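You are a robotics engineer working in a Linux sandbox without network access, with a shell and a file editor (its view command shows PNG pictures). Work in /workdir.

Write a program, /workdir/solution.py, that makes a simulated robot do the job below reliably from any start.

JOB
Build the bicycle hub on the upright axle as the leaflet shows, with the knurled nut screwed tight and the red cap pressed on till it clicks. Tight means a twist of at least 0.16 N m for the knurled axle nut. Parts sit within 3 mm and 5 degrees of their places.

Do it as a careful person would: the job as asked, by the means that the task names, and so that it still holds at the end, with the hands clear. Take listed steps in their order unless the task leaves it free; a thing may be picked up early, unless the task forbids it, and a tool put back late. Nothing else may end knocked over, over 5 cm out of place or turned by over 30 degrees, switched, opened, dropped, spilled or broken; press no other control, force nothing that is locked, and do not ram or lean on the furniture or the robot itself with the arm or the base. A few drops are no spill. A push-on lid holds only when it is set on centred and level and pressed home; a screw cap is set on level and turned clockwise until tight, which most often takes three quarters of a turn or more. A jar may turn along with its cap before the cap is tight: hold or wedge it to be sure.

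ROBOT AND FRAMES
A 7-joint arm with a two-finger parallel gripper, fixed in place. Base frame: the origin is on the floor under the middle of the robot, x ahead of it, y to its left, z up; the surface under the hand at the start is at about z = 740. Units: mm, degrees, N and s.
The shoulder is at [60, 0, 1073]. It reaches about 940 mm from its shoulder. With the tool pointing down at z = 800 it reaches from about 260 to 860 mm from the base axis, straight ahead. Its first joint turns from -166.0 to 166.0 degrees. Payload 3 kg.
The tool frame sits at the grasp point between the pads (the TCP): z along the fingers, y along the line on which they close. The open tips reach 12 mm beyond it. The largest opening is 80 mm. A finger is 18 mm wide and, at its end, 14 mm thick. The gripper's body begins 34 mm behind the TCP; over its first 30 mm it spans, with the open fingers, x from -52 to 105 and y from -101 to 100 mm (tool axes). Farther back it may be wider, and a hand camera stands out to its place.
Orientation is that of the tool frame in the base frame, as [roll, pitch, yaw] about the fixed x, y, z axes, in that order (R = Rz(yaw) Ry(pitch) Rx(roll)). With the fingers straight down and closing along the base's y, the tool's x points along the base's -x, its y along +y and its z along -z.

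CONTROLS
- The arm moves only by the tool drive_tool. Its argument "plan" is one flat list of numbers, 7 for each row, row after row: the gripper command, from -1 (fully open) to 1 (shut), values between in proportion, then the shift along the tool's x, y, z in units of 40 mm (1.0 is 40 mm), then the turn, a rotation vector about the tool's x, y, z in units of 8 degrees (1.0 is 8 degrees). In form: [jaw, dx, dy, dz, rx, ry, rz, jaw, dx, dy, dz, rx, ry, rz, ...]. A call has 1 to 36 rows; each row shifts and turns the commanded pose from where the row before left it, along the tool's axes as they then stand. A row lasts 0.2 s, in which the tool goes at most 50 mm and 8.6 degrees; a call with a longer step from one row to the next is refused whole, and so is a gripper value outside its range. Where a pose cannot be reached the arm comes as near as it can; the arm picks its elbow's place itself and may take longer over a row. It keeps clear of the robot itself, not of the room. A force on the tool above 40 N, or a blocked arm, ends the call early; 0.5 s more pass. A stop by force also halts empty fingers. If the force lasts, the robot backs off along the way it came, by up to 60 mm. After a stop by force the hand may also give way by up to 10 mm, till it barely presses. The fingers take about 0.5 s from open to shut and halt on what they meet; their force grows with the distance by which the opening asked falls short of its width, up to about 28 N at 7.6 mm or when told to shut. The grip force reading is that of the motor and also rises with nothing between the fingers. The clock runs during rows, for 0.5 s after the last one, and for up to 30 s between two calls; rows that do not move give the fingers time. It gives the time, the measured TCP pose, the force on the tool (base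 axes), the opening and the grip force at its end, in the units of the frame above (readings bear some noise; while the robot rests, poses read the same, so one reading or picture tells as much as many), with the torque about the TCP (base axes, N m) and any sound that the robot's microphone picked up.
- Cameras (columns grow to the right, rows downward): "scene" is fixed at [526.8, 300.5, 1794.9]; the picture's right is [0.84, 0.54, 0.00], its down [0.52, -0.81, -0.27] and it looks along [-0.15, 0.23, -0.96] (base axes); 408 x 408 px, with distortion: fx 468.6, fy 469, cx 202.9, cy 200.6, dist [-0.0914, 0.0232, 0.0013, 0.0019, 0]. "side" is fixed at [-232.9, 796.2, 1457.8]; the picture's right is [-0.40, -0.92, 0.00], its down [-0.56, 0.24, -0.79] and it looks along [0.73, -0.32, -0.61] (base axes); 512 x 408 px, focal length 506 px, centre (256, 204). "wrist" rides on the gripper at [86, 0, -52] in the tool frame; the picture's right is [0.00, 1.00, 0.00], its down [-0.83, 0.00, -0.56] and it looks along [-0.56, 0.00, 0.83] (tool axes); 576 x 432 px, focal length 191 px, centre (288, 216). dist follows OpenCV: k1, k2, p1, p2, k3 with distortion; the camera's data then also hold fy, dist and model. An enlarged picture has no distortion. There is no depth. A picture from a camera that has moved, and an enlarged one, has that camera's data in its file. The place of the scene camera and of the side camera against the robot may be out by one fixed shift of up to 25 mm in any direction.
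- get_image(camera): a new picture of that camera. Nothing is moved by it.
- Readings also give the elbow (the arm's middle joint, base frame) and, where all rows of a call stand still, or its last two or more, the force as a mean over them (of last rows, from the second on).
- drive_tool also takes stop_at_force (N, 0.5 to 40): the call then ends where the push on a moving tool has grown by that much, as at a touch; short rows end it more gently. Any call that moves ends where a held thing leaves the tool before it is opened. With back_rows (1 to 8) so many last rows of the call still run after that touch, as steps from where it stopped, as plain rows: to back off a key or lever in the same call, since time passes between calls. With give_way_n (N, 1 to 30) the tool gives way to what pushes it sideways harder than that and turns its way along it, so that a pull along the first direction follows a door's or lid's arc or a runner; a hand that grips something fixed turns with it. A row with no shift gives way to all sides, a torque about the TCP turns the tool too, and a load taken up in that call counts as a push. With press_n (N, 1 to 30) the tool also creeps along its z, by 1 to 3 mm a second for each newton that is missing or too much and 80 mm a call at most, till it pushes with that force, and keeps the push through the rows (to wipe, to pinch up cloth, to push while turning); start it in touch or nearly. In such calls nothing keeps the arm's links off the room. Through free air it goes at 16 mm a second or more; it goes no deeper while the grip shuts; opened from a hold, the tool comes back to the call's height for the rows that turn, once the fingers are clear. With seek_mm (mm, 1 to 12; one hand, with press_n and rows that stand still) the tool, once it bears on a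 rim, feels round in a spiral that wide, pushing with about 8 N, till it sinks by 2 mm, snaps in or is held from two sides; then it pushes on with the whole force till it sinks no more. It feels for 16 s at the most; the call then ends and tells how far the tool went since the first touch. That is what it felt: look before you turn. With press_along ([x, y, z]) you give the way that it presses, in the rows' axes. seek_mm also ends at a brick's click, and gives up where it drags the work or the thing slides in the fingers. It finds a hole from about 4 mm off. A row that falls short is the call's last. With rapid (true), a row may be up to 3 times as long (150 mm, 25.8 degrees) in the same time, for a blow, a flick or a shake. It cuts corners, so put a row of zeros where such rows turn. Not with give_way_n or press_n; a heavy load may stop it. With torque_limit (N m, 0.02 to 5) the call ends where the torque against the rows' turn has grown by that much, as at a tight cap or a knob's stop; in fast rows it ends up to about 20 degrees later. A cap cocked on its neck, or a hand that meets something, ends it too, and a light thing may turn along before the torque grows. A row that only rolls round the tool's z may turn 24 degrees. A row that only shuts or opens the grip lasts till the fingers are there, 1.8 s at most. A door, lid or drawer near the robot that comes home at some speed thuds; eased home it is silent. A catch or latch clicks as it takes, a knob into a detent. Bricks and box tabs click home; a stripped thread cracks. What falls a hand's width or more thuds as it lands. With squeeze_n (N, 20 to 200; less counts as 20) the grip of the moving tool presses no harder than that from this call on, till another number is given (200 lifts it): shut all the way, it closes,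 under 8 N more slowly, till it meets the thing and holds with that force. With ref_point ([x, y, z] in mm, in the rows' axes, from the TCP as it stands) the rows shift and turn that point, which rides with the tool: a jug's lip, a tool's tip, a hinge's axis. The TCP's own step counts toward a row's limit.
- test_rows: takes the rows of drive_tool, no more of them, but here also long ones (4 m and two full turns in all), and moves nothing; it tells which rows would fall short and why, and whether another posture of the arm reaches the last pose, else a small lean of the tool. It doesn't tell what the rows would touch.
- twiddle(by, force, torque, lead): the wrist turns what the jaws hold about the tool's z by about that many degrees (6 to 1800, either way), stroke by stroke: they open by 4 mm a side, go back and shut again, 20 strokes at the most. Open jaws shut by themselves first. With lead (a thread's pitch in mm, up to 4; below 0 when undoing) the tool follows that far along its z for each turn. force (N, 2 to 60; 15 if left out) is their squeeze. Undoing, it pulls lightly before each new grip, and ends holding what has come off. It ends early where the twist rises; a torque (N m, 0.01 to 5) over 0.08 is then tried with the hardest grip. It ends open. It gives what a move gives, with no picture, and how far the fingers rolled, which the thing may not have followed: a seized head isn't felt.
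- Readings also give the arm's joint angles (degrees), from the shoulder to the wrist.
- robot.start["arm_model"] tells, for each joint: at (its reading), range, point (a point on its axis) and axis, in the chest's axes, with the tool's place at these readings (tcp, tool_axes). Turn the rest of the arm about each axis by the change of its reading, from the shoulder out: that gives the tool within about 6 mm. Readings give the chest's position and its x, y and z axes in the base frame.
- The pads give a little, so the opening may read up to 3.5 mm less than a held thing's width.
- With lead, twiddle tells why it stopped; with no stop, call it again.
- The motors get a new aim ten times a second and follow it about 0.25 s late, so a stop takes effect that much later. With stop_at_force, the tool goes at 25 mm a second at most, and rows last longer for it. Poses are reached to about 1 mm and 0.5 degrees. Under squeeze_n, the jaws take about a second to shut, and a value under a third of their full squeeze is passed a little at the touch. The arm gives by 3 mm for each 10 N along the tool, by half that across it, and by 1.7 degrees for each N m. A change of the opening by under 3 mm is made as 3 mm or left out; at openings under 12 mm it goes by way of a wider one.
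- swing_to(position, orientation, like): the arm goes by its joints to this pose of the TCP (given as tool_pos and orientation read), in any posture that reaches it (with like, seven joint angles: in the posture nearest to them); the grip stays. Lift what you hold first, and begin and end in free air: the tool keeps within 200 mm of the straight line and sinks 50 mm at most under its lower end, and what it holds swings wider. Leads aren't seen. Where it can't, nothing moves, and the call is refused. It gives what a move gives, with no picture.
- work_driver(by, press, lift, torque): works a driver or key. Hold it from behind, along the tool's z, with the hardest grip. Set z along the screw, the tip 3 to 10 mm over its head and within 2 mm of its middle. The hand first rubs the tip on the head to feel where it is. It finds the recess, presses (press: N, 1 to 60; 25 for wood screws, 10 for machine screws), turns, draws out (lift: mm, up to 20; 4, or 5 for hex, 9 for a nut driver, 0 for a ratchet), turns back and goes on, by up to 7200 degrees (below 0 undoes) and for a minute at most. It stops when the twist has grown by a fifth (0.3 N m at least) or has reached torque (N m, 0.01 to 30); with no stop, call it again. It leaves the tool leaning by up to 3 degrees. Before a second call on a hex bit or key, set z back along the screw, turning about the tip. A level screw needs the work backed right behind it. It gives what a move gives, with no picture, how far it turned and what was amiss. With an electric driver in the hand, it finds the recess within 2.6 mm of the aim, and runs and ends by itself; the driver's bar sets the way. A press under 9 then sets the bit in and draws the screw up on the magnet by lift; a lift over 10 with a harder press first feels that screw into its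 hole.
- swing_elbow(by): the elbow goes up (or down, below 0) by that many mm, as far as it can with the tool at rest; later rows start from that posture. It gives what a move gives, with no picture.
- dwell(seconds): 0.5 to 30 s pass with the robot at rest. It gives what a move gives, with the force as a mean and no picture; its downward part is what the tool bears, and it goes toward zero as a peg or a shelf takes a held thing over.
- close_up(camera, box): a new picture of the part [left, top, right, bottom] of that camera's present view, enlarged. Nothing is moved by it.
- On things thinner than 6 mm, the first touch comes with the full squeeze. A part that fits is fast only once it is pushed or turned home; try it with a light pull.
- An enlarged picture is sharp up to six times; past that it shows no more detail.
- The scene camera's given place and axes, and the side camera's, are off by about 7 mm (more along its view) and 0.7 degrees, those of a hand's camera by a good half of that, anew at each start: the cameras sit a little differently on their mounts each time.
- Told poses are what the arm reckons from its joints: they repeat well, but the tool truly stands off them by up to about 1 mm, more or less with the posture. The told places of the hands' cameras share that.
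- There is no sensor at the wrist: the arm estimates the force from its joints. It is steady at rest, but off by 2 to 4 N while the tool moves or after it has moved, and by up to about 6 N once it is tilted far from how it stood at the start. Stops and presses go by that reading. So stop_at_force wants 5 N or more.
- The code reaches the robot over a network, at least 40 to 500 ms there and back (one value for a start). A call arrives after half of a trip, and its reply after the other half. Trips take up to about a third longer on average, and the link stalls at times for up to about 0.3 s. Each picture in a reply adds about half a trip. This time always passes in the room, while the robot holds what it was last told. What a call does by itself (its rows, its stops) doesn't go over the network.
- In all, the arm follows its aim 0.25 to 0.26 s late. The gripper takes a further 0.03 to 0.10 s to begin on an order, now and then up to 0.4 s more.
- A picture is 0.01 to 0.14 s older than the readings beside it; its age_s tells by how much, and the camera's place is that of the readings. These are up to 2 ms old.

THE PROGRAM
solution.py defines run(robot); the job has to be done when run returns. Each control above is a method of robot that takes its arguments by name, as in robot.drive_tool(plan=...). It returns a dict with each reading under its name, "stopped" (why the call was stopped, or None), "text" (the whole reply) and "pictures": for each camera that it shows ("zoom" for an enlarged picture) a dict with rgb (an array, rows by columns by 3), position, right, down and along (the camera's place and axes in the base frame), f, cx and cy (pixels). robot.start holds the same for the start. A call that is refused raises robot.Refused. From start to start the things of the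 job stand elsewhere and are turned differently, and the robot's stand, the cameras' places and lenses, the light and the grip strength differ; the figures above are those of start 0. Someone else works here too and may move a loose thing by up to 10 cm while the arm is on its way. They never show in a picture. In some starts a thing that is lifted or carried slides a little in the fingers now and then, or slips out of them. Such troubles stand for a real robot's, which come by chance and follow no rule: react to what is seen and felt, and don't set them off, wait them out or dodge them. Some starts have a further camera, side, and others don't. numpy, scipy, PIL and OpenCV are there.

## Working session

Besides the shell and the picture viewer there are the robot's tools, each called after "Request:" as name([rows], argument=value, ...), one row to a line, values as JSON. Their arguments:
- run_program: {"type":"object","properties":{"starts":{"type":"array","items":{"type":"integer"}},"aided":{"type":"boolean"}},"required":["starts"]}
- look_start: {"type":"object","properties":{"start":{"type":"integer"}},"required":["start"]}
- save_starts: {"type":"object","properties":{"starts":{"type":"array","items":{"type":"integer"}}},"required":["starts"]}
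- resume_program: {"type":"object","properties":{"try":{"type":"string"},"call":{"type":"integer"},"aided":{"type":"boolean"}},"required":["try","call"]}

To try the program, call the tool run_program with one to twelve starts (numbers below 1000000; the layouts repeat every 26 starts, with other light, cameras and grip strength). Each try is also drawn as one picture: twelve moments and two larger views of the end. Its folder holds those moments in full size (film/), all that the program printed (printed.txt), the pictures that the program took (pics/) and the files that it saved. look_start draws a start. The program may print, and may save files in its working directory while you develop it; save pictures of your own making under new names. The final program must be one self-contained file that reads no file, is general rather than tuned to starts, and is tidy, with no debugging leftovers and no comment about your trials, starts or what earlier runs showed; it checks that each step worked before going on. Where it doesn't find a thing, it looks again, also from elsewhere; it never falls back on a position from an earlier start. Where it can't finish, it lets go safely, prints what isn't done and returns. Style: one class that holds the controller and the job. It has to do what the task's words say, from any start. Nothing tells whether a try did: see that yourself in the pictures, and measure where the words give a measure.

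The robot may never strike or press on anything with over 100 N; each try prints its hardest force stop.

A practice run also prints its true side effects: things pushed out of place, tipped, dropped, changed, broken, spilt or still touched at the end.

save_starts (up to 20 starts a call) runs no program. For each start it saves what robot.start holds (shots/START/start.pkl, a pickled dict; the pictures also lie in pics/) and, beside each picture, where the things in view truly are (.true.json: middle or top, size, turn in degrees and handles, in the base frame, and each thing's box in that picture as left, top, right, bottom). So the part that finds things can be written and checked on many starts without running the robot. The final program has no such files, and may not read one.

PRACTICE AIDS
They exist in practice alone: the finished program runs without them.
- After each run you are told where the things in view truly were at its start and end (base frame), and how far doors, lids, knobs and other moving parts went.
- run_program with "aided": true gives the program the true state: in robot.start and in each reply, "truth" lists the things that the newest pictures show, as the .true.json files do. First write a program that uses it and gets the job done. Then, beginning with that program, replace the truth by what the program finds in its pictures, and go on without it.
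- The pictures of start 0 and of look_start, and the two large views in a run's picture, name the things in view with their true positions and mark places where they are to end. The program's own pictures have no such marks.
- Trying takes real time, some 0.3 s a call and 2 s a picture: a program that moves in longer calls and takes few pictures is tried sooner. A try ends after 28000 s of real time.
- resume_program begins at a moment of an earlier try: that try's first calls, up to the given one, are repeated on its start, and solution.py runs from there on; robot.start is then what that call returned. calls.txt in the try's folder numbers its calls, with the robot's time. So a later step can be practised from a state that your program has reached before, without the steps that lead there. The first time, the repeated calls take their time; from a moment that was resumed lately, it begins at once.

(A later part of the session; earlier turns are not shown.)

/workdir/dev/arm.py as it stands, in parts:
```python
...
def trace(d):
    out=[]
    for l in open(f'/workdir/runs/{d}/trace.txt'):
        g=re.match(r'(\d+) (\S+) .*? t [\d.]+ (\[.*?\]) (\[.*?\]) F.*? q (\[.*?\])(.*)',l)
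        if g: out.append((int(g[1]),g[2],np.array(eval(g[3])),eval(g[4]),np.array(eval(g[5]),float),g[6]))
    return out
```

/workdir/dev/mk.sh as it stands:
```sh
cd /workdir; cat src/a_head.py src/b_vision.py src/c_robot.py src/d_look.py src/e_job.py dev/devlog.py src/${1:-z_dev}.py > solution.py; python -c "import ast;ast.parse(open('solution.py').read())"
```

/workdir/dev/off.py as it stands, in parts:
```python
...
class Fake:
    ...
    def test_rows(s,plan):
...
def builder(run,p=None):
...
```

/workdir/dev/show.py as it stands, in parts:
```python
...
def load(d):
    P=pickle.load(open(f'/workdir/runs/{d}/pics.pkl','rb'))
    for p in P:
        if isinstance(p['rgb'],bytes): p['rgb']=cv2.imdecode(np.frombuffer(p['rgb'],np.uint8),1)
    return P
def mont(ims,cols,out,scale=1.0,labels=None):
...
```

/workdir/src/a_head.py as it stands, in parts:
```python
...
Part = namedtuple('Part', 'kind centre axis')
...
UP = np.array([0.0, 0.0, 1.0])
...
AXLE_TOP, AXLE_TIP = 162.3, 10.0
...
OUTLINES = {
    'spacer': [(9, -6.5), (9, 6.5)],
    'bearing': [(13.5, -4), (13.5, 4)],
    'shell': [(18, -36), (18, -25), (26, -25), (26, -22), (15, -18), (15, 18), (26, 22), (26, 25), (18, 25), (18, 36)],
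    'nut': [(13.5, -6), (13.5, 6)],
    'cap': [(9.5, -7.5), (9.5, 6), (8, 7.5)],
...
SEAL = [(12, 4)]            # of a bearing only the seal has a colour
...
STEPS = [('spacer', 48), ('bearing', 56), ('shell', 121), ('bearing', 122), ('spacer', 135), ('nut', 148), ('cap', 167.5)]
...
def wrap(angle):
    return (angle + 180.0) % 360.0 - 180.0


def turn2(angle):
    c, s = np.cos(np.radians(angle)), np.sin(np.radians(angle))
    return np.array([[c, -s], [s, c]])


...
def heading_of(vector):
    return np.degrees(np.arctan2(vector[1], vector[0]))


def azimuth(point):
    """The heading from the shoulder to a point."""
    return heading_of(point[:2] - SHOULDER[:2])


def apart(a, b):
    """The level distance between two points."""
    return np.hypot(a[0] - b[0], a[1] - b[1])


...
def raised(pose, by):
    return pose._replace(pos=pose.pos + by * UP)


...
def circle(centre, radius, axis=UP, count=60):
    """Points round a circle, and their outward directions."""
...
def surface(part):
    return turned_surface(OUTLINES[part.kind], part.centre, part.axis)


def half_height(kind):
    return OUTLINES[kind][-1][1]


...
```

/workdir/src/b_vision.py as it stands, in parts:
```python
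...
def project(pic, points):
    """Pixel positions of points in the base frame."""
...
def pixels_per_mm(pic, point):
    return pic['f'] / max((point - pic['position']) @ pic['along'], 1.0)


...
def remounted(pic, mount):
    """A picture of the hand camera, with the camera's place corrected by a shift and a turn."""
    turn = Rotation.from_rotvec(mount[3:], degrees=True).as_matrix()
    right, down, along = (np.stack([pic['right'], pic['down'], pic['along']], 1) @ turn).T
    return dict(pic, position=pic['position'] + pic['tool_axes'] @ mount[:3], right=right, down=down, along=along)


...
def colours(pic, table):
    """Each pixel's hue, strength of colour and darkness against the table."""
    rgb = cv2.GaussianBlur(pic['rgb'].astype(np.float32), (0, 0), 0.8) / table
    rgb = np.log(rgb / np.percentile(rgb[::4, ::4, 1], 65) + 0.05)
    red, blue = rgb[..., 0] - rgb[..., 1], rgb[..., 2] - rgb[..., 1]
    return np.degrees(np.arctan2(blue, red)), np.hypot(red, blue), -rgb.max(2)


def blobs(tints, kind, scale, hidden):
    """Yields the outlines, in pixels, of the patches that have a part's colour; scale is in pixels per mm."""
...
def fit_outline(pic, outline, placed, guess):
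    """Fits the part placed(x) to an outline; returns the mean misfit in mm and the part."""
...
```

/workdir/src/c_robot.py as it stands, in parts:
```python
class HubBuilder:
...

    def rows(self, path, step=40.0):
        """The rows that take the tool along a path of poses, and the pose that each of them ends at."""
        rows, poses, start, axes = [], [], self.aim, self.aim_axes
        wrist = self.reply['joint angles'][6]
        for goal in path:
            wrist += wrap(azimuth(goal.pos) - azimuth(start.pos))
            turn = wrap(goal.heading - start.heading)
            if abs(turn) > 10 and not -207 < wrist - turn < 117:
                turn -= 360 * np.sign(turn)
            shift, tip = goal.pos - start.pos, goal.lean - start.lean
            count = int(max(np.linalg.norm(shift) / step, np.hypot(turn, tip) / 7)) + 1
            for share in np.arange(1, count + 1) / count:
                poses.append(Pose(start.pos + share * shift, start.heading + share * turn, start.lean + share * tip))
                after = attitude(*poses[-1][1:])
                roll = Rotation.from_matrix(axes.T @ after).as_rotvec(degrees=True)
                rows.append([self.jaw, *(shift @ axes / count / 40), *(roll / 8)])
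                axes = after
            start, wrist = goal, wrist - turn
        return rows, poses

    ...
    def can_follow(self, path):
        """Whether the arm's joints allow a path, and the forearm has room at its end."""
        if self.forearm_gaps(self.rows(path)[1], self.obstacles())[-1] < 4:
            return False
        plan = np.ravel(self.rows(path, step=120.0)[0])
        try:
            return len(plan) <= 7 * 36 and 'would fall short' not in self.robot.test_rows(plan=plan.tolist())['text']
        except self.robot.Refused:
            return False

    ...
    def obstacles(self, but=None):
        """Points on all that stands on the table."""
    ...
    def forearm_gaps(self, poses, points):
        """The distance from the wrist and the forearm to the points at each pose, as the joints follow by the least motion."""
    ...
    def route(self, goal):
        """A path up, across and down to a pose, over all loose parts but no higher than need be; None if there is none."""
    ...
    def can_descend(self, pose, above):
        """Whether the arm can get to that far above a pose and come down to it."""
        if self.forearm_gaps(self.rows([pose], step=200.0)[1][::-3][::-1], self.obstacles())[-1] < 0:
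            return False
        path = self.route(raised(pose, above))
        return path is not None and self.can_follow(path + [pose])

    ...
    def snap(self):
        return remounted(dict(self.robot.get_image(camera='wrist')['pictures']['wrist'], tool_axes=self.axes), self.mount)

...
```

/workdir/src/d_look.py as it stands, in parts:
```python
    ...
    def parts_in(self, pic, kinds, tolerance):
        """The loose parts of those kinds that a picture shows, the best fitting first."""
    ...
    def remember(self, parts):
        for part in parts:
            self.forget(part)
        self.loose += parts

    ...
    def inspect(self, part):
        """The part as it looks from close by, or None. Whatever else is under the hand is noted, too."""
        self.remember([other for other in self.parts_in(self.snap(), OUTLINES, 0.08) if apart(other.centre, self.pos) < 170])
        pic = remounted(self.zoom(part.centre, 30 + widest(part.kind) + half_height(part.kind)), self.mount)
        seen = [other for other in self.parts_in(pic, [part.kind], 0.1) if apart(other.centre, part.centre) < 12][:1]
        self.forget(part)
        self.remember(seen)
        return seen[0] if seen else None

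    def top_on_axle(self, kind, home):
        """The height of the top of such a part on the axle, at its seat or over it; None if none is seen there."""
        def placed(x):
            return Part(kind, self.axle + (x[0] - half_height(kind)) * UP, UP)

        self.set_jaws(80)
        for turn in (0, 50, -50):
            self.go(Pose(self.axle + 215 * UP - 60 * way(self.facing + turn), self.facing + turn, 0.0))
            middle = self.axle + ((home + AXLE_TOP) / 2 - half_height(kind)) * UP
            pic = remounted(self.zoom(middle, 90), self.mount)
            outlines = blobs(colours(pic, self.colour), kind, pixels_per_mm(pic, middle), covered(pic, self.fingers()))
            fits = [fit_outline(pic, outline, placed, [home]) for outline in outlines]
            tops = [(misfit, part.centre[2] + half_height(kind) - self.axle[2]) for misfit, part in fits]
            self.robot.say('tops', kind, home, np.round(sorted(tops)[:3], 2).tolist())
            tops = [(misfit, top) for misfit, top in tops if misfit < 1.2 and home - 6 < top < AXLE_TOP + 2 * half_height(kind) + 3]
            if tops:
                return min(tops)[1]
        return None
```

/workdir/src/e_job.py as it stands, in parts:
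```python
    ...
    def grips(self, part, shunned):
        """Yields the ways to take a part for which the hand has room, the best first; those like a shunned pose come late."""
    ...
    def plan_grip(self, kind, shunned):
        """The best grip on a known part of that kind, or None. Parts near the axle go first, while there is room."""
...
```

```bash
cd /workdir && cat src/b_vision.py; ls; ls runs 2>/dev/null | tail; cat dev/show.py dev/arm.py dev/sum.sh dev/tr.sh
```

```text
# ---- pictures ----

def project(pic, points):
    """Pixel positions of points in the base frame."""
    ray = np.asarray(points, float) - pic['position']
    depth = np.maximum(ray @ pic['along'], 1e-3)
    x, y = ray @ pic['right'] / depth, ray @ pic['down'] / depth
    if 'dist' in pic:
        k1, k2, p1, p2, k3 = pic['dist']
        r2 = np.minimum(x * x + y * y, 4.0)
        k = 1 + r2 * (k1 + r2 * (k2 + r2 * k3))
        x, y = x * k + 2 * p1 * x * y + p2 * (r2 + 2 * x * x), y * k + p1 * (r2 + 2 * y * y) + 2 * p2 * x * y
    return np.stack([pic['cx'] + pic['f'] * x, pic['cy'] + pic.get('fy', pic['f']) * y], -1)


def pixels_per_mm(pic, point):
    return pic['f'] / max((point - pic['position']) @ pic['along'], 1.0)


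def inside(pic, uv, margin=0):
    height, width = pic['rgb'].shape[:2]
    return np.all((uv > margin) & (uv < [width - margin, height - margin]), -1)


def sample(image, uv):
    """The image's values at a two-dimensional array of pixel positions."""
    uv = (np.clip(uv, -1e4, 1e4) - 0.5).astype(np.float32)
    return cv2.remap(image, uv[..., 0], uv[..., 1], cv2.INTER_LINEAR, borderMode=cv2.BORDER_REPLICATE)


def remounted(pic, mount):
    """A picture of the hand camera, with the camera's place corrected by a shift and a turn."""
    turn = Rotation.from_rotvec(mount[3:], degrees=True).as_matrix()
    right, down, along = (np.stack([pic['right'], pic['down'], pic['along']], 1) @ turn).T
    return dict(pic, position=pic['position'] + pic['tool_axes'] @ mount[:3], right=right, down=down, along=along)


def lightness(pic):
    return np.log(pic['rgb'].astype(np.float32)[..., :2].mean(2) + 20)


def level_grid(centre, half, step, z):
    xs, ys = (middle + np.arange(-reach, reach + step, step) for middle, reach in zip(centre, half))
    return np.stack(np.broadcast_arrays(xs[:, None], ys[None, :], z), -1)


def find_plate(pic, centre, half, step):
    """The dark plate with four bright washers, near centre: its middle, heading and washers, or None."""
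    grid = level_grid(centre, half, step, centre[2])
    uv = project(pic, grid)
    grey = sample(lightness(pic), uv)
    across = np.arange(-int(13 / step), int(13 / step) + 1) * step
    radius, angle = np.hypot(across[:, None], across), np.arctan2(across[:, None], across)

    def mean(mask):
        return cv2.filter2D(grey, -1, (mask / mask.sum()).astype(np.float32))

    def levels(points):
        return sample(grey, ((points - grid[0, 0, :2]) / step + 0.5)[None, :, ::-1])

    around = [mean((radius > 8.5) & (radius < 11.5) & (np.cos(angle - k * np.pi / 3) > 0.8)) for k in range(6)]
    shine = inside(pic, uv, 2) * (mean(radius < 5) - np.max(around, 0))
    peaks = (shine > 0.08) & (shine >= cv2.dilate(shine, np.ones((int(12 / step),) * 2)))
    order = np.argsort(-shine[peaks])[:60]
    spots, strength = grid[peaks][order, :2], shine[peaks][order]
    face = np.array([[x, y] for x in (-16, 0, 16) for y in (-56, -44, 44, 56)])
    rim = np.array([[x, y] for x in (-30, 0, 30) for y in (-78, 78)] + [[x, y] for x in (-58, 58) for y in (-50, -25, 25, 50)])
    best, found = 0.0, None
    for first, second in permutations(spots, 2):
        size = apart(first, second) / (2 * BOLTS[2, 1])
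        if abs(size - 1) > 0.09:
            continue
        heading = heading_of(second - first) - 90
        axes = turn2(heading) * size
        middle = (first + second) / 2 + axes @ [BOLTS[2, 0], 0]
        gap = np.linalg.norm((middle + BOLTS @ axes.T)[:, None] - spots, axis=2)
        hit = gap.min(1) < 6
        score = strength[gap.argmin(1)][hit].sum()
        if hit.sum() < 3 or score <= best:
            continue
        if np.median(levels(middle + rim @ axes.T)) - np.percentile(levels(middle + face @ axes.T), 75) > 0.3:
            heading = azimuth(middle) + (heading - azimuth(middle) + 90) % 180 - 90
            best, found = score, (middle, heading, middle + size * BOLTS @ turn2(heading).T)
    return found


def find_edges(pic, image, points, outward, reach):
    """Where the image darkens most on the way out across a circle: pixels, normals and contrast."""
    uv = project(pic, points)
    normal = (np.roll(uv, -1, 0) - np.roll(uv, 1, 0))[:, ::-1] * [1, -1]
    side = np.sign((normal * (project(pic, points + 0.1 * outward) - uv)).sum(1))
    normal *= (side / np.linalg.norm(normal, axis=1))[:, None]
    steps = np.arange(-reach - 1.5, reach + 1.6, 0.5)
    line = sample(image, uv[:, None] + steps[None, :, None] * normal[:, None])
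    fall = line[:, :-4] - line[:, 4:]
    rows, peak = np.arange(len(uv)), np.clip(fall.argmax(1), 1, fall.shape[1] - 2)
    before, top, after = (fall[rows, peak + k] for k in (-1, 0, 1))
    shift = steps[peak + 2] + 0.5 * np.clip(0.5 * (before - after) / np.minimum(before - 2 * top + after, -1e-6), -1, 1)
    return uv + shift[:, None] * normal, normal, top * inside(pic, uv, 3)


def fit_washer(pic, centre):
    """The pixel position of the middle of the washer near centre, or None."""
    image = cv2.GaussianBlur(lightness(pic), (0, 0), 0.8)
    scale = pixels_per_mm(pic, centre)

    def rim(x):
        return circle(at(x, centre[2]), x[2])

    def misfit(x, edge, normal, clear):
        return np.r_[((project(pic, rim(x)[0]) - edge) * normal).sum(1)[clear] / scale, x[2] - WASHER_RADIUS]

    x = at(centre, WASHER_RADIUS)
    for reach in (3.5, 1.5, 0.8):
        edge, normal, contrast = find_edges(pic, image, *rim(x), max(2, reach * scale))
        clear = contrast > max(0.4 * np.percentile(contrast, 75), 0.04)
        if clear.sum() < 30:
            return None
        fit = least_squares(misfit, x, loss='cauchy', f_scale=0.15 * reach, args=(edge, normal, clear))
        x = fit.x
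    if (np.abs(fit.fun) < 0.25).sum() < 46 or abs(x[2] - WASHER_RADIUS) > 0.7:
        return None
    return project(pic, at(x, centre[2]))


def fit_mount(sights, guess):
    """Fits the camera's mount (6 numbers) and the plate (x, y, z, heading) to the washers seen.

    Returns the fit and how far each sighting is off it.
    """
    def misses(x):
        out = []
        for pic, bolt, uv in sights:
            pic, point = remounted(pic, x[:6]), at(x[6:8] + turn2(x[9]) @ bolt, x[8])
            out.append((project(pic, point) - uv) / pixels_per_mm(pic, point))
        return np.array(out)

    def misfit(x):
        return np.r_[x[:3] / 6, x[3:6] / 0.4, x[8] - TABLE - WASHER_TOP, misses(x).ravel() / 0.15]

    x = least_squares(misfit, guess, loss='soft_l1').x
    return x, np.linalg.norm(misses(x), axis=1)


def leaflet_points(foot, heading, across, up):
    """Points on the leaflet; across counts to the reader's right, up from 0 at its foot to 1 at its top."""
    slope = LEAFLET_DEPTH * way(heading) + LEAFLET_HEIGHT * UP
    return foot + np.multiply.outer(across, way(heading - 90)) + np.multiply.outer(up, slope)



def match_leaflet(pic, axle, facing):
    """The leaflet behind the axle, found by its print: the middle of its foot and its heading, or None."""
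    step = 4.0
    across, up = np.meshgrid(np.arange(-440, 441, step), np.linspace(0.02, 0.98, 60))
    sheet = np.abs(across[0]) < LEAFLET_WIDTH / 2
    pattern = np.zeros(across.shape, np.float32)
    for left, right, bottom, top, darkness in LEAFLET_PRINT:
        pattern[(across > left) & (across < right) & (up > bottom) & (up < top)] = -darkness
    grey = cv2.GaussianBlur(pic['rgb'][..., 0].astype(np.float32), (0, 0), 1.5)
    best, found = 0.55, None
    for heading in facing + np.arange(-24, 25, 2.0):
        for behind in np.arange(100, 320, step):
            foot = axle + behind * way(facing)
            seen = sample(grey, project(pic, leaflet_points(foot, heading, across, up)))
            score = cv2.matchTemplate(seen, pattern[:, sheet], cv2.TM_CCOEFF_NORMED)[0]
            if score.max() > best:
                best, found = score.max(), (foot + step * (score.argmax() - sheet.argmax()) * way(heading - 90), heading)
    return found


def top_view(tiles, heading, z):
    """Pictures from one place, joined to one that looks straight down on the table from there."""
    eye, scale = tiles[0]['position'], 1.25
    columns, rows = np.meshgrid(np.arange(1300) + 0.5, np.arange(850) + 0.5)
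    view = dict(position=eye, right=way(heading - 90), down=-way(heading), along=-UP, f=scale * (eye[2] - z), cx=650, cy=720)
    points = at(eye, z) + np.stack([columns - view['cx'], rows - view['cy']], -1) @ [view['right'], view['down']] / scale
    rgb = np.full(points.shape, np.median([tile['rgb'] for tile in tiles], (0, 1, 2)), np.uint8)
    for tile in tiles:
        uv = project(tile, points)
        np.copyto(rgb, sample(tile['rgb'], uv), where=inside(tile, uv, 1)[..., None])
    return dict(view, rgb=rgb)


def extents(uv):
    """How far pixel positions reach in each of 24 directions."""
    angle = np.radians(np.arange(0, 360, 15))
    return (uv @ [np.cos(angle), np.sin(angle)]).max(0)


def covered(pic, solids):
    """Where the picture shows any of the solids, each given by points on it."""
    mask = np.zeros(pic['rgb'].shape[:2], np.uint8)
    for points in solids:
        uv = project(pic, points)[(points - pic['position']) @ pic['along'] > 20]
        if len(uv):
            cv2.fillConvexPoly(mask, cv2.convexHull(uv.astype(np.int32)), 1)
    return mask > 0


def colours(pic, table):
    """Each pixel's hue, strength of colour and darkness against the table."""
    rgb = cv2.GaussianBlur(pic['rgb'].astype(np.float32), (0, 0), 0.8) / table
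    rgb = np.log(rgb / np.percentile(rgb[::4, ::4, 1], 65) + 0.05)
    red, blue = rgb[..., 0] - rgb[..., 1], rgb[..., 2] - rgb[..., 1]
    return np.degrees(np.arctan2(blue, red)), np.hypot(red, blue), -rgb.max(2)


def blobs(tints, kind, scale, hidden):
    """Yields the outlines, in pixels, of the patches that have a part's colour; scale is in pixels per mm."""
    hue, strength, darkness = tints
    speck, gap = (cv2.getStructuringElement(cv2.MORPH_ELLIPSE, (2 * int(size * scale) + 1,) * 2) for size in (0.45, 1.7))
    for level in STRENGTHS[kind]:
        if kind == 'spacer':
            mask = (darkness > level) & (strength < 0.4)
        else:
            mask = (hue > HUES[kind][0]) & (hue < HUES[kind][1]) & (strength > level)
        mask = cv2.morphologyEx((mask & ~hidden).astype(np.uint8), cv2.MORPH_OPEN, speck)
        for contour in cv2.findContours(cv2.morphologyEx(mask, cv2.MORPH_CLOSE, gap), cv2.RETR_EXTERNAL, cv2.CHAIN_APPROX_SIMPLE)[0]:
            if cv2.minEnclosingCircle(contour)[1] > 3 * scale:
                yield contour[:, 0] + 0.5


def fit_outline(pic, outline, placed, guess):
    """Fits the part placed(x) to an outline; returns the mean misfit in mm and the part."""
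    part = placed(guess)
    rings = np.concatenate([circle(height * UP, radius)[0] for radius, height in (SEAL if part.kind == 'bearing' else OUTLINES[part.kind])])
    seen, scale = extents(outline) + 0.5, pixels_per_mm(pic, part.centre)
    blur = 0.7 + 0.2 * scale

    def misfit(x):
        _, centre, axis = placed(x)
        axes = attitude(heading_of(axis), 180 - np.degrees(np.arccos(axis[2])))
        gaps = extents(project(pic, centre + rings @ axes.T)) - seen
        return (gaps - np.clip(gaps.mean(), -blur, blur)) / scale

    fit = least_squares(misfit, guess, loss='soft_l1', f_scale=0.3, ftol=1e-3)
    return np.abs(fit.fun).mean(), placed(fit.x)


def point_at(pic, uv, z):
    """The point at that height which a pixel shows."""
    ray = pic['along'] + (uv - [pic['cx'], pic['cy']]) @ [pic['right'], pic['down']] / pic['f']
    return pic['position'] + ray * (z - pic['position'][2]) / min(ray[2], -0.05)


def fit_loose(pic, kind, outline, ground):
    """The part, upright or lying, that explains an outline best, after its misfit; None if the size is wrong."""
    middle, radius = cv2.minEnclosingCircle(outline.astype(np.float32))
    spot = point_at(pic, np.array(middle), TABLE + PLATE[2] + half_height(kind))
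    size = radius * (pic['along'] @ (spot - pic['position'])) / pic['f']
    if not 0.55 * widest(kind) < size < 1.7 * np.hypot(widest(kind), half_height(kind)):
        return None
    floor = ground(spot)
    misfit, part = fit_outline(pic, outline, lambda x: Part(kind, at(x, floor + half_height(kind)), UP), spot[:2])
    if misfit > 0.08:
        for heading in range(0, 360, 60):
            other, lying = fit_outline(pic, outline, lambda x: Part(kind, at(x, floor + widest(kind)), way(x[2])), at(spot, heading))
            if 1.3 * other + 0.05 < misfit and (kind != 'bearing' or lying.axis @ (pic['position'] - lying.centre) > 0):
                misfit, part = 1.3 * other + 0.05, lying
    return misfit, part


def turned_by_its_hole(pic, cap, known):
    """The cap with its axis toward the closed end. Where neither end is in plain view, it is as known before."""
    sight = pic['position'] - cap.centre
    slant = cap.axis @ sight / np.linalg.norm(sight)
    if abs(slant) < 0.35:
        flipped = any(other.kind == 'cap' and other.axis @ cap.axis < 0 for other in known)
        return cap._replace(axis=-cap.axis if flipped else cap.axis)
    axis = cap.axis * np.sign(slant)
    end, red = cap.centre + half_height('cap') * axis, np.log(pic['rgb'][..., 0].astype(np.float32) + 5)
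    middle, rim = (np.median(sample(red, project(pic, circle(end, radius, axis)[0])[None])) for radius in (3, 7))
    return cap._replace(axis=-axis if rim - middle > 0.25 else axis)
dev
pics
runs
shots
solution.py
src
start0
016_start8
016_start9
017_start11
017_start12
018_start14
018_start15
019_start0
019_start13
019_start16
019_start4
import sys,pickle,numpy as np,cv2
def load(d):
    P=pickle.load(open(f'/workdir/runs/{d}/pics.pkl','rb'))
    for p in P:
        if isinstance(p['rgb'],bytes): p['rgb']=cv2.imdecode(np.frombuffer(p['rgb'],np.uint8),1)
    return P
def mont(ims,cols,out,scale=1.0,labels=None):
    ims=[cv2.resize(np.ascontiguousarray(i),None,fx=scale,fy=scale,interpolation=cv2.INTER_AREA) for i in ims]
    h=max(i.shape[0] for i in ims); w=max(i.shape[1] for i in ims)
    M=np.zeros((h*((len(ims)+cols-1)//cols),w*cols,3),np.uint8)
    for k,i in enumerate(ims):
        if i.ndim==2: i=np.dstack([i]*3)
        i=i.copy()
        if labels: cv2.putText(i,str(labels[k]),(3,14),0,0.45,(255,255,0),1)
        M[k//cols*h:k//cols*h+i.shape[0],k%cols*w:k%cols*w+i.shape[1]]=i
    cv2.imwrite(out,M[...,::-1])
import pickle,re,sys,numpy as np
from scipy.spatial.transform import Rotation as Ro
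def model(n): return pickle.load(open(f'/workdir/shots/{n}/start.pkl','rb'))['arm_model']
def fk(m,q):
    R=np.eye(3); t=np.array([0,0,1073.]); P=[];A=[]
    for p,a,d in zip(np.array(m['point']),np.array(m['axis']),np.array(q)-m['at']):
        P.append(R@p+t);A.append(R@a)
        R=R@Ro.from_rotvec(a*d/np.linalg.norm(a),degrees=True).as_matrix(); t=P[-1]-R@p
    return np.array(P),np.array(A),R@m['tcp']+t,R@np.array(m['tool_axes']).T
def trace(d):
    out=[]
    for l in open(f'/workdir/runs/{d}/trace.txt'):
        g=re.match(r'(\d+) (\S+) .*? t [\d.]+ (\[.*?\]) (\[.*?\]) F.*? q (\[.*?\])(.*)',l)
        if g: out.append((int(g[1]),g[2],np.array(eval(g[3])),eval(g[4]),np.array(eval(g[5]),float),g[6]))
    return out
#!/bin/sh
for r in "$@"; do echo "== $r"; grep "# STEP\|# grip\|# rest\|# tops\|# top \|# felt\|leant\|out of reach\|left the tool\|seek\|thud\|swing\|straighten\|blocked\|\[10, 5\]" /workdir/runs/$r/trace.txt | sed 's/^ *# //; s/\(\.[0-9]\)[0-9]*/\1/g; s/ t [0-9.]* .* q \[[^]]*\]//; s/\. / /g; s/\.\]/]/g; s/\[0 0 1\]//' | cut -c1-150 | tr '\n' '|' | sed 's/STEP/\n /g'; echo; done
#!/bin/sh
# usage: tr.sh dir
sed 's/ q \[[^]]*\]//; s/the force on the tool //; s/changed by as much as was asked/F/' /workdir/runs/$1/trace.txt | cut -c1-${2:-220}
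```

```bash
cd /workdir && python - <<'E'
exec(open('/workdir/dev/off.py').read())
for run in ('019_start0','019_start16'):
    P=load(run)
    print(run,[(p['n'],p['who'][:14]) for p in P[-30:]])
E
tail -n 40 runs/019_start0/trace.txt | cut -c1-200 | grep -v close_up
```

```text
019_start0 [(60, 'survey'), (61, 'survey'), (62, 'survey'), (63, 'survey'), (64, 'survey'), (65, 'survey'), (69, 'snap<inspect<f'), (70, 'zoom<inspect<f'), (111, 'zoom<top_on_ax'), (113, 'survey'), (114, 'survey'), (115, 'survey'), (116, 'survey'), (117, 'survey'), (118, 'survey'), (122, 'snap<inspect<f'), (123, 'zoom<inspect<f'), (144, 'zoom<top_on_ax'), (146, 'survey'), (147, 'survey'), (148, 'survey'), (149, 'survey'), (150, 'survey'), (151, 'survey'), (153, 'survey<fetch'), (154, 'survey<fetch'), (155, 'survey<fetch'), (156, 'survey<fetch'), (157, 'survey<fetch'), (158, 'survey<fetch')]
019_start16 [(218, 'survey'), (219, 'survey'), (223, 'snap<inspect<f'), (224, 'zoom<inspect<f'), (235, 'zoom<top_on_ax'), (237, 'zoom<top_on_ax'), (239, 'zoom<top_on_ax'), (241, 'survey'), (242, 'survey'), (243, 'survey'), (244, 'survey'), (245, 'survey'), (246, 'survey'), (250, 'snap<inspect<f'), (251, 'zoom<inspect<f'), (262, 'zoom<top_on_ax'), (264, 'zoom<top_on_ax'), (266, 'zoom<top_on_ax'), (268, 'survey'), (269, 'survey'), (270, 'survey'), (271, 'survey'), (272, 'survey'), (273, 'survey'), (275, 'survey<fetch'), (276, 'survey<fetch'), (277, 'survey<fetch'), (278, 'survey<fetch'), (279, 'survey<fetch'), (280, 'survey<fetch')]
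133 lower<thread_on 16 [7] t 226.1 [452.6, 496.5, 870.8] [180, 0, -128] F [2, 1, 0] w 35.8 q [45, 30, 7, 109, -5, 42, 3]  
      truth hub shell [453.0, 496.0, 832.0] yaw 29.0 tilt 0
134 set_jaws<let_go<thread_on 4  t 227.7 [452.6, 496.5, 870.8] [180, 0, -128] F [2, 1, 1] w 51.7 q [45, 30, 7, 109, -5, 42, 3]  
      truth hub shell [453.0, 495.0, 825.0] yaw 26.0 tilt 1
135 rise<drive_home 5  t 229.3 [452.1, 497.1, 946.9] [180, 0, -128] F [1, 1, -1] w 51.7 q [44, 22, 8, 107, -4, 51, 2]  
136 go<push_down<drive_home 4  t 230.7 [452.1, 495.8, 943.9] [180, 0, -128] F [1, 2, 0] w 51.7 q [44, 23, 8, 108, -4, 50, 2]  
137 set_jaws<push_down<drive_home 4  t 232.4 [452.1, 495.9, 943.9] [180, 0, -128] F [1, 2, 0] w 23.8 q [44, 23, 8, 108, -4, 50, 2]  
138 push_down<drive_home 3  t 233.6 [452.4, 495.3, 924.3] [180, 0, -129] F [2, 1, 0] w 23.8 q [44, 24, 8, 108, -4, 48, 3]  
139 lower<push_down<drive_home 15 [6] t 237.2 [452.8, 495.6, 873.2] [180, 0, -129] F [1, 0, 2] w 23.6 q [44, 29, 8, 109, -6, 42, 4]  
140 rise<push_down<drive_home 4  t 238.6 [452.8, 496.0, 943.9] [180, 0, -129] F [0, 1, 1] w 23.8 q [43, 23, 9, 107, -4, 50, 3]  
    # rest shell 121.29999999999995 121 
141 rise 2  t 239.7 [452.9, 496.0, 946.8] [180, 0, -128] F [0, 0, 0] w 23.8 q [43, 22, 9, 107, -4, 51, 2]  
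142 set_jaws<top_on_axle 4  t 241.3 [452.9, 496.1, 946.8] [180, 0, -128] F [0, 0, 0] w 79.8 q [43, 22, 9, 107, -4, 51, 2]  
143 go<top_on_axle 5  t 242.9 [410.0, 452.2, 954.9] [180, 0, -135] F [0, 1, -1] w 79.8 q [43, 12, 9, 121, -2, 47, 9]  
    # tops shell 121 [[0.27, 120.32], [0.28, 120.26], [32.18, 170.14]]
    # STEP bearing
145 go<survey 8  t 245.4 [373.5, 418.0, 1110.0] [180, 0, -135] F [1, 1, -1] w 79.8 q [42, -6, 10, 120, 1, 66, 7]  
    # seen nut [355.9 577.8 746. ] [0. 0. 1.] 0.14
    # seen cap [566.7 315.7 747.5] [0. 0. 1.] 0.15
    # seen spacer [351.8 703.9 746.5] [0. 0. 1.] 0.16
    # seen bearing [781.3 488.1 744. ] [0. 0. 1.] 0.17
152 go<survey<fetch 4  t 249.3 [374.7, 417.4, 1110.1] [-180, 0, -135] F [1, 1, -1] w 79.8 q [42, -6, 10, 120, 1, 66, 7]  
    # seen spacer [351.7 703.9 746.5] [0. 0. 1.] 0.15
    # seen cap [566.7 315.8 747.5] [0. 0. 1.] 0.17
    # seen nut [355.9 577.7 746. ] [0. 0. 1.] 0.17
    # seen bearing [781.  488.2 744. ] [0. 0. 1.] 0.21
159 go<withdraw 5  t 253.2 [381.1, 424.5, 1039.8] [180, 0, -135] F [0, 0, -1] w 79.8 q [42, -1, 11, 124, 0, 56, 8]  
```

```bash
cd /workdir && grep "# seen" runs/019_start16/trace.txt | tail -3; cat > dev/t_plan.py <<'E'
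exec(open('/workdir/dev/off.py').read())
import time,re
for run in sys.argv[1:]:
    b,P=builder(run)
    L=open(f'/workdir/runs/{run}/trace.txt').read().split('survey')[-1]
    b.loose=[]
    for l in L.split('\n'):
        g=re.match(r'\s*# seen (\w+) \[(.*?)\] \[(.*?)\]',l)
        if g: b.loose.append(Part(g[1],np.array(g[2].split(),float),np.array(g[3].split(),float)))
    kind=STEPS[len(b.fitted)][0]; t0=time.time(); g=b.plan_grip(kind,[])
    print(run,kind,[p.centre.round() for p in b.loose if p.kind==kind],g and (round(wrap(g.pose.heading-azimuth(g.pose.pos))),g.pose.lean,g.off,g.after),round(time.time()-t0,1))
    if g is None:
        part=[p for p in b.loose if p.kind==kind][0]
        G=list(b.grips(part,[])); print(len(G))
        for g in G[:14]:
            path=b.route(raised(g.pose,85))
            print(round(wrap(g.pose.heading-azimuth(g.pose.pos))),g.pose.lean,g.off,b.forearm_gaps(b.rows([g.pose], step=200.0)[1][::-3][::-1], b.obstacles())[-1].round(),path and (b.forearm_gaps(b.rows(path+[g.pose])[1],b.obstacles())[-1].round(),b.robot.test_rows(np.ravel(b.rows(path+[g.pose],120)[0])),len(b.rows(path+[g.pose],120)[0])))
E
python dev/t_plan.py 019_start0 019_start16
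```

```text
    # seen cap [795.5 -77.4 747.2] [0. 0. 1.] 0.22
    # seen nut [866.9 -47.6 745.7] [0. 0. 1.] 0.18
    # seen cap [795.7 -77.7 747.2] [0. 0. 1.] 0.28
019_start0 bearing [array([781., 488., 744.])] None 1.6
20
-150 -36 (0.0, 0.0) 95.0 (np.float64(101.0), {'text': 'would fall short'}, 38)
-150 -44 (0.0, 0.0) 67.0 (np.float64(76.0), {'text': 'would fall short'}, 39)
-142 -44 (0.0, 0.0) 81.0 (np.float64(90.0), {'text': 'would fall short'}, 40)
-157 -44 (0.0, 0.0) 60.0 (np.float64(64.0), {'text': 'would fall short'}, 38)
-142 -36 (5, 2.0) 106.0 (np.float64(112.0), {'text': 'would fall short'}, 39)
-150 -36 (5, 2.0) 95.0 (np.float64(100.0), {'text': 'would fall short'}, 38)
-150 -44 (5, 2.0) 67.0 (np.float64(76.0), {'text': 'would fall short'}, 39)
-142 -44 (5, 2.0) 81.0 (np.float64(90.0), {'text': 'would fall short'}, 40)
-143 -44 (-5, 2.0) 84.0 (np.float64(93.0), {'text': 'would fall short'}, 40)
-150 -44 (-5, 2.0) 70.0 (np.float64(80.0), {'text': 'would fall short'}, 39)
-157 -36 (5, 2.0) 88.0 (np.float64(91.0), {'text': 'ok'}, 37)
-157 -44 (5, 2.0) 59.0 (np.float64(63.0), {'text': 'would fall short'}, 38)
-158 -44 (-5, 2.0) 62.0 (np.float64(68.0), {'text': 'would fall short'}, 38)
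-157 -52 (5, 2.0) 64.0 (np.float64(37.0), {'text': 'would fall short'}, 39)
019_start16 nut [array([867., -48., 746.])] (8, 4, (0.0, 0.0), 4) 0.1
```

```bash
cd /workdir && python - <<'E'
import json,glob,numpy as np
for n in range(26):
    T={}
    for f in glob.glob(f'shots/{n}/pics/*.true.json'):
        d=json.load(open(f))
        for t in (d if isinstance(d,list) else d.get('things',d)):
            T[(t['name'],tuple(t.get('centre',t.get('middle',[0]))))]=t
    ax=[t for t in T.values() if 'axle' in t['name'] and 'nut' not in t['name']]
    print(n,' '.join(f"{t['name'][:7]}:{np.hypot(t['centre'][0]-60,t['centre'][1]):.0f}" for t in T.values() if t['size'][0]<100 and 'centre' in t))
E
ls runs/019_start0 runs/019_start0/film | head -30
```

```text
0 axle sp:763 sealed :748 hub she:704 sealed :871 axle sp:585 knurled:650 axle en:596
1 axle sp:443 sealed :621 hub she:655 sealed :344 axle sp:568 knurled:527 axle en:479
2 axle sp:779 sealed :600 hub she:768 sealed :582 axle sp:769 knurled:634 axle en:724
3 axle sp:692 sealed :681 hub she:743 sealed :519 axle sp:792 knurled:592 axle en:755
4 axle sp:625 sealed :680 hub she:742 sealed :824 axle sp:579 knurled:742 axle en:791
5 axle sp:617 sealed :587 hub she:394 sealed :616 axle sp:655 knurled:612 axle en:502
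6 axle sp:690 sealed :672 hub she:687 sealed :704 axle sp:676 knurled:719 axle en:426
7 axle sp:820 sealed :760 hub she:633 sealed :585 axle sp:702 knurled:861 axle en:724
8 axle sp:759 sealed :825 hub she:620 sealed :646 axle sp:707 knurled:575 axle en:479
9 axle sp:675 sealed :585 hub she:716 sealed :668 axle sp:709 knurled:647 axle en:506
10 axle sp:515 sealed :447 hub she:791 sealed :624 axle sp:465 knurled:555 axle en:654
11 axle sp:561 sealed :516 hub she:752 sealed :663 axle sp:561 knurled:744 axle en:722
12 axle sp:644 sealed :569 hub she:652 sealed :874 axle sp:701 knurled:495 axle en:750
13 axle sp:542 sealed :714 hub she:392 sealed :676 axle sp:412 knurled:470 axle en:574
14 axle sp:734 sealed :785 hub she:802 sealed :586 axle sp:791 knurled:788 axle en:586
15 axle sp:666 sealed :667 hub she:591 sealed :719 axle sp:472 knurled:601 axle en:611
16 axle sp:629 sealed :535 hub she:618 sealed :758 axle sp:646 knurled:789 axle en:739
17 axle sp:643 sealed :692 hub she:668 sealed :492 axle sp:537 knurled:530 axle en:738
18 axle sp:597 sealed :664 hub she:592 sealed :473 axle sp:508 knurled:388 axle en:659
19 axle sp:543 sealed :704 hub she:546 sealed :603 axle sp:686 knurled:497 axle en:584
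20 axle sp:664 sealed :797 hub she:772 sealed :742 axle sp:635 knurled:693 axle en:601
21 axle sp:652 sealed :722 hub she:463 sealed :655 axle sp:665 knurled:525 axle en:593
22 axle sp:544 sealed :606 hub she:487 sealed :540 axle sp:616 knurled:640 axle en:424
23 axle sp:729 sealed :755 hub she:652 sealed :730 axle sp:704 knurled:858 axle en:635
24 axle sp:724 sealed :617 hub she:568 sealed :571 axle sp:835 knurled:513 axle en:661
25 axle sp:719 sealed :583 hub she:663 sealed :590 axle sp:645 knurled:574 axle en:512
runs/019_start0:
calls.txt
film
film.png
pics
pics.pkl
printed.txt
solution.py
trace.txt

runs/019_start0/film:
00_0s.png
01_20s.png
02_38s.png
03_56s.png
04_73s.png
05_93s.png
06_108s.png
07_132s.png
08_159s.png
09_188s.png
10_222s.png
11_253s.png
```

```bash
cd /workdir && python - <<'E'
exec(open('/workdir/dev/off.py').read())
ims=[]
for run in ('019_start0','019_start4','019_start13','019_start16'):
    P=[p for p in load(run) if 'top_on' in p['who'] and len(p['fitted'])==0]
    for p in P[:1]:
        pic=remounted(p,p['mount']); ax=p['state']['axle']
        uv=project(pic,ax+40*UP).astype(int)
        im=p['rgb'].copy()
        T=colours(pic,p['state']['colour'])
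        im2=im.copy()
        for o in blobs(T,'spacer',pixels_per_mm(pic,ax+80*UP),np.zeros(im.shape[:2],bool)):
            cv2.polylines(im2,[o.astype(np.int32)],True,(255,0,0),1)
        for q in project(pic,surface(Part('spacer',ax+41.5*UP,UP))): cv2.circle(im2,tuple(q.astype(int)),0,(0,255,0),-1)
        for i in (im,im2): ims.append(i[max(uv[1]-70,0):uv[1]+70,uv[0]-70:uv[0]+70])
mont(ims,4,'dev/a.png',2.0)
E
```

```text
(no output)
```

View /workdir/dev/a.png

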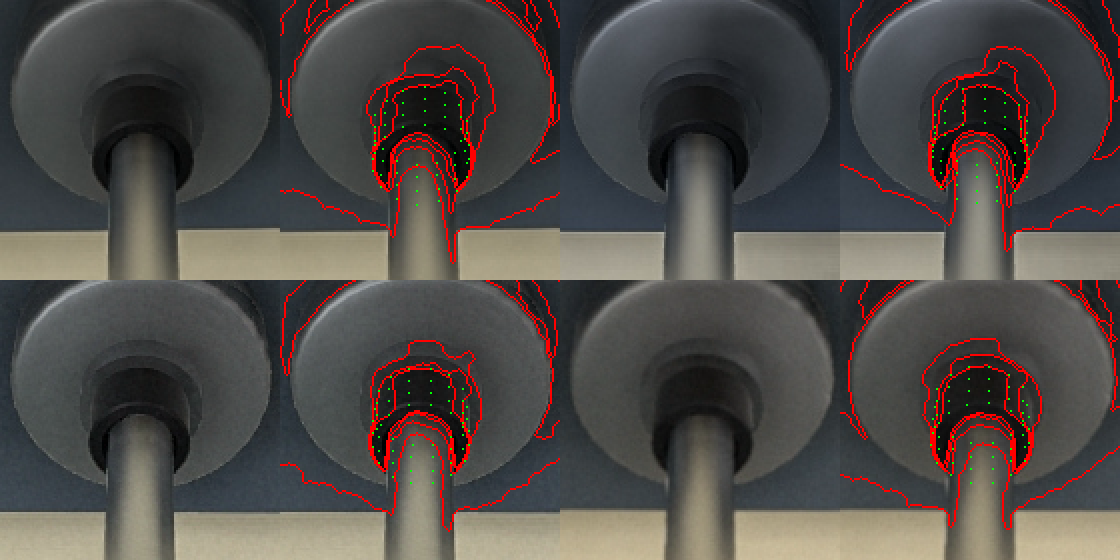

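```bash
cd /workdir && python - <<'E'
import re
def sub(f,a,b,n=1):
    s=open(f).read(); assert s.count(a)>=1,(f,a); open(f,'w').write(s.replace(a,b) if n==0 else s.replace(a,b,n))
sub('src/b_vision.py','''def fit_outline(pic, outline, placed, guess):
    """Fits the part placed(x) to an outline; returns the mean misfit in mm and the part."""
    part = placed(guess)
    rings = np.concatenate([circle(height * UP, radius)[0] for radius, height in (SEAL if part.kind == 'bearing' else OUTLINES[part.kind])])
''','''def fit_outline(pic, outline, placed, guess, post=0.0):
    """Fits the part placed(x) to an outline; returns the mean misfit in mm and the part.

    post is the radius of an axle that stands in the part and hides some of its far side.
    """
    part = placed(guess)
    rings = np.concatenate([circle(height * UP, radius)[0] for radius, height in (SEAL if part.kind == 'bearing' else OUTLINES[part.kind])])
    beyond, aside = (rings[:, :2] @ turn2(heading_of(part.centre - pic['position']))).T
    rings = rings[(beyond < 0) | (np.abs(aside) >= post)]
''')
sub('src/d_look.py',"fit_outline(pic, outline, placed, [home])","fit_outline(pic, outline, placed, [home], post=7.0 * (home < 140))")
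sub('src/c_robot.py','def rows(self, path, step=40.0):','def rows(self, path, step=40.0, swing=7.0):')
sub('src/c_robot.py','np.hypot(turn, tip) / 7)) + 1','np.hypot(turn, tip) / swing)) + 1')
sub('src/c_robot.py','self.rows(path, step=120.0)[0]','self.rows(path, step=120.0, swing=20.0)[0]')
sub('src/c_robot.py','self.forearm_gaps(self.rows([pose], step=200.0)[1][::-3][::-1], self.obstacles())','self.forearm_gaps(self.rows([pose], step=200.0, swing=20.0)[1], self.obstacles())')
E
cat > dev/t_top.py <<'E'
exec(open('/workdir/dev/off.py').read())
import glob,os
for run in sys.argv[1:]:
    out=[]
    for p in [p for p in load(run) if 'top_on' in p['who']]:
        pic=remounted(p,p['mount']); ax=p['state']['axle']; kind,home=STEPS[len(p['fitted'])]
        placed=lambda x: Part(kind, ax + (x[0] - half_height(kind)) * UP, UP)
        middle = ax + ((home + AXLE_TOP) / 2 - half_height(kind)) * UP
        O=list(blobs(colours(pic,p['state']['colour']),kind,pixels_per_mm(pic,middle),np.zeros(p['rgb'].shape[:2],bool)))
        r=[]
        for post in (0,7):
            F=[fit_outline(pic,o,placed,[home],post) for o in O]
            F=sorted((m,q.centre[2]+half_height(kind)-ax[2]-home) for m,q in F)
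            r.append(f'{F[0][0]:.2f}@{F[0][1]:+.1f}' if F else '-')
        out.append(kind[:2]+' '+'>'.join(r))
    print(run,' | '.join(out))
E
python dev/t_top.py 019_start0 019_start4 019_start13 019_start16
```

```text
019_start0 sp 0.81@-2.2>0.70@-1.4 | sp 0.35@-0.8>0.17@-0.1 | be 0.23@-1.2>0.14@-0.9 | sh 0.27@-0.7>0.22@-0.6
019_start4 sp 0.60@-1.1>0.34@-0.3 | sp 0.64@-0.8>0.41@+0.0 | sp 0.77@-1.0>0.55@-0.4 | sp 0.78@-1.2>0.56@-0.6 | sp 0.61@-1.2>0.39@-0.3 | sp 0.64@-1.2>0.42@-0.3 | sp 0.75@-2.1>0.59@-1.4 | sp 0.42@-0.7>0.23@+0.0 | be 0.47@-0.2>0.39@+0.2 | sh 0.24@+0.1>0.19@+0.2 | be 0.22@+0.7>0.14@+0.8 | sp 0.37@-0.2>0.18@+0.1 | nu 0.17@-0.7>0.16@-0.6 | ca 0.88@+0.5>1.07@+0.6
019_start13 sp 0.54@-0.6>0.36@+0.2 | be 0.26@+1.0>0.18@+1.4 | sh 0.42@+0.3>0.38@+0.3 | be 0.15@+1.0>0.08@+1.0 | sp 0.33@+0.8>0.14@+1.1 | nu 32.14@+43.7>32.08@+43.6 | nu ->- | nu 36.14@+39.4>36.09@+39.4 | nu 0.14@-0.5>0.11@-0.3 | ca 0.28@+0.1>0.41@+0.3
019_start16 sp 0.54@-0.5>0.39@+0.3 | be 0.31@+1.0>0.16@+1.2 | sh 0.39@-0.3>0.35@-0.3 | be 0.17@+0.7>0.06@+0.8 | sp 0.35@+0.6>0.16@+0.8 | nu 13.41@-16.2>13.33@-15.9 | nu 44.25@-71.6>44.20@-65.4 | nu 25.06@-28.9>25.01@-28.8 | nu 10.26@-7.2>10.18@-7.2 | nu 45.78@-53.0>45.72@-52.4 | nu 28.36@+30.4>28.31@+30.4
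```

```bash
cd /workdir && python - <<'E'
exec(open('/workdir/dev/off.py').read())
ims=[]
for run in ('019_start4','019_start13'):
    P=[p for p in load(run) if 'top_on' in p['who'] and len(p['fitted'])==6]
    for p in P[:1]:
        pic=remounted(p,p['mount']); ax=p['state']['axle']
        uv=project(pic,ax+155*UP).astype(int)
        im=p['rgb'].copy()
        T=colours(pic,p['state']['colour'])
        im2=im.copy()
        for o in blobs(T,'cap',pixels_per_mm(pic,ax+150*UP),np.zeros(im.shape[:2],bool)):
            cv2.polylines(im2,[o.astype(np.int32)],True,(0,255,255),1)
        for q in project(pic,surface(Part('cap',ax+160*UP,UP))): cv2.circle(im2,tuple(q.astype(int)),0,(0,255,0),-1)
        for i in (im,im2): ims.append(i[max(uv[1]-80,0):uv[1]+80,uv[0]-80:uv[0]+80])
mont(ims,4,'dev/a.png',1.7)
E
```

```text
(no output)
```

View /workdir/dev/a.png

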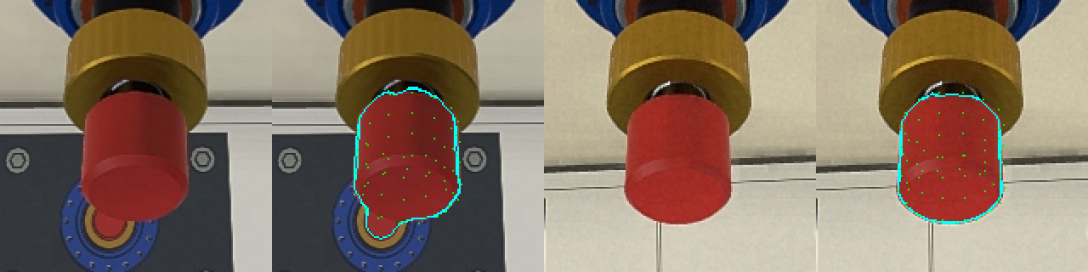

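```bash
cd /workdir && python - <<'E'
def sub(f,a,b,n=1):
    s=open(f).read(); assert s.count(a)>=1,(f,a); open(f,'w').write(s.replace(a,b) if n==0 else s.replace(a,b,n))
sub('src/d_look.py','''        self.remember([other for other in self.parts_in(self.snap(), OUTLINES, 0.08) if apart(other.centre, self.pos) < 170])
''','''        self.loose += [new for new in self.parts_in(self.snap(), OUTLINES, 0.08)
                       if apart(new.centre, self.pos) < 170 and all(apart(new.centre, old.centre) > 12 for old in self.loose)]
''')
E
sh dev/mk.sh; df -h /workdir | tail -1; du -sh runs
```

```text
/dev/vda        252G  2.1G   80G   3% /
620M	runs
```

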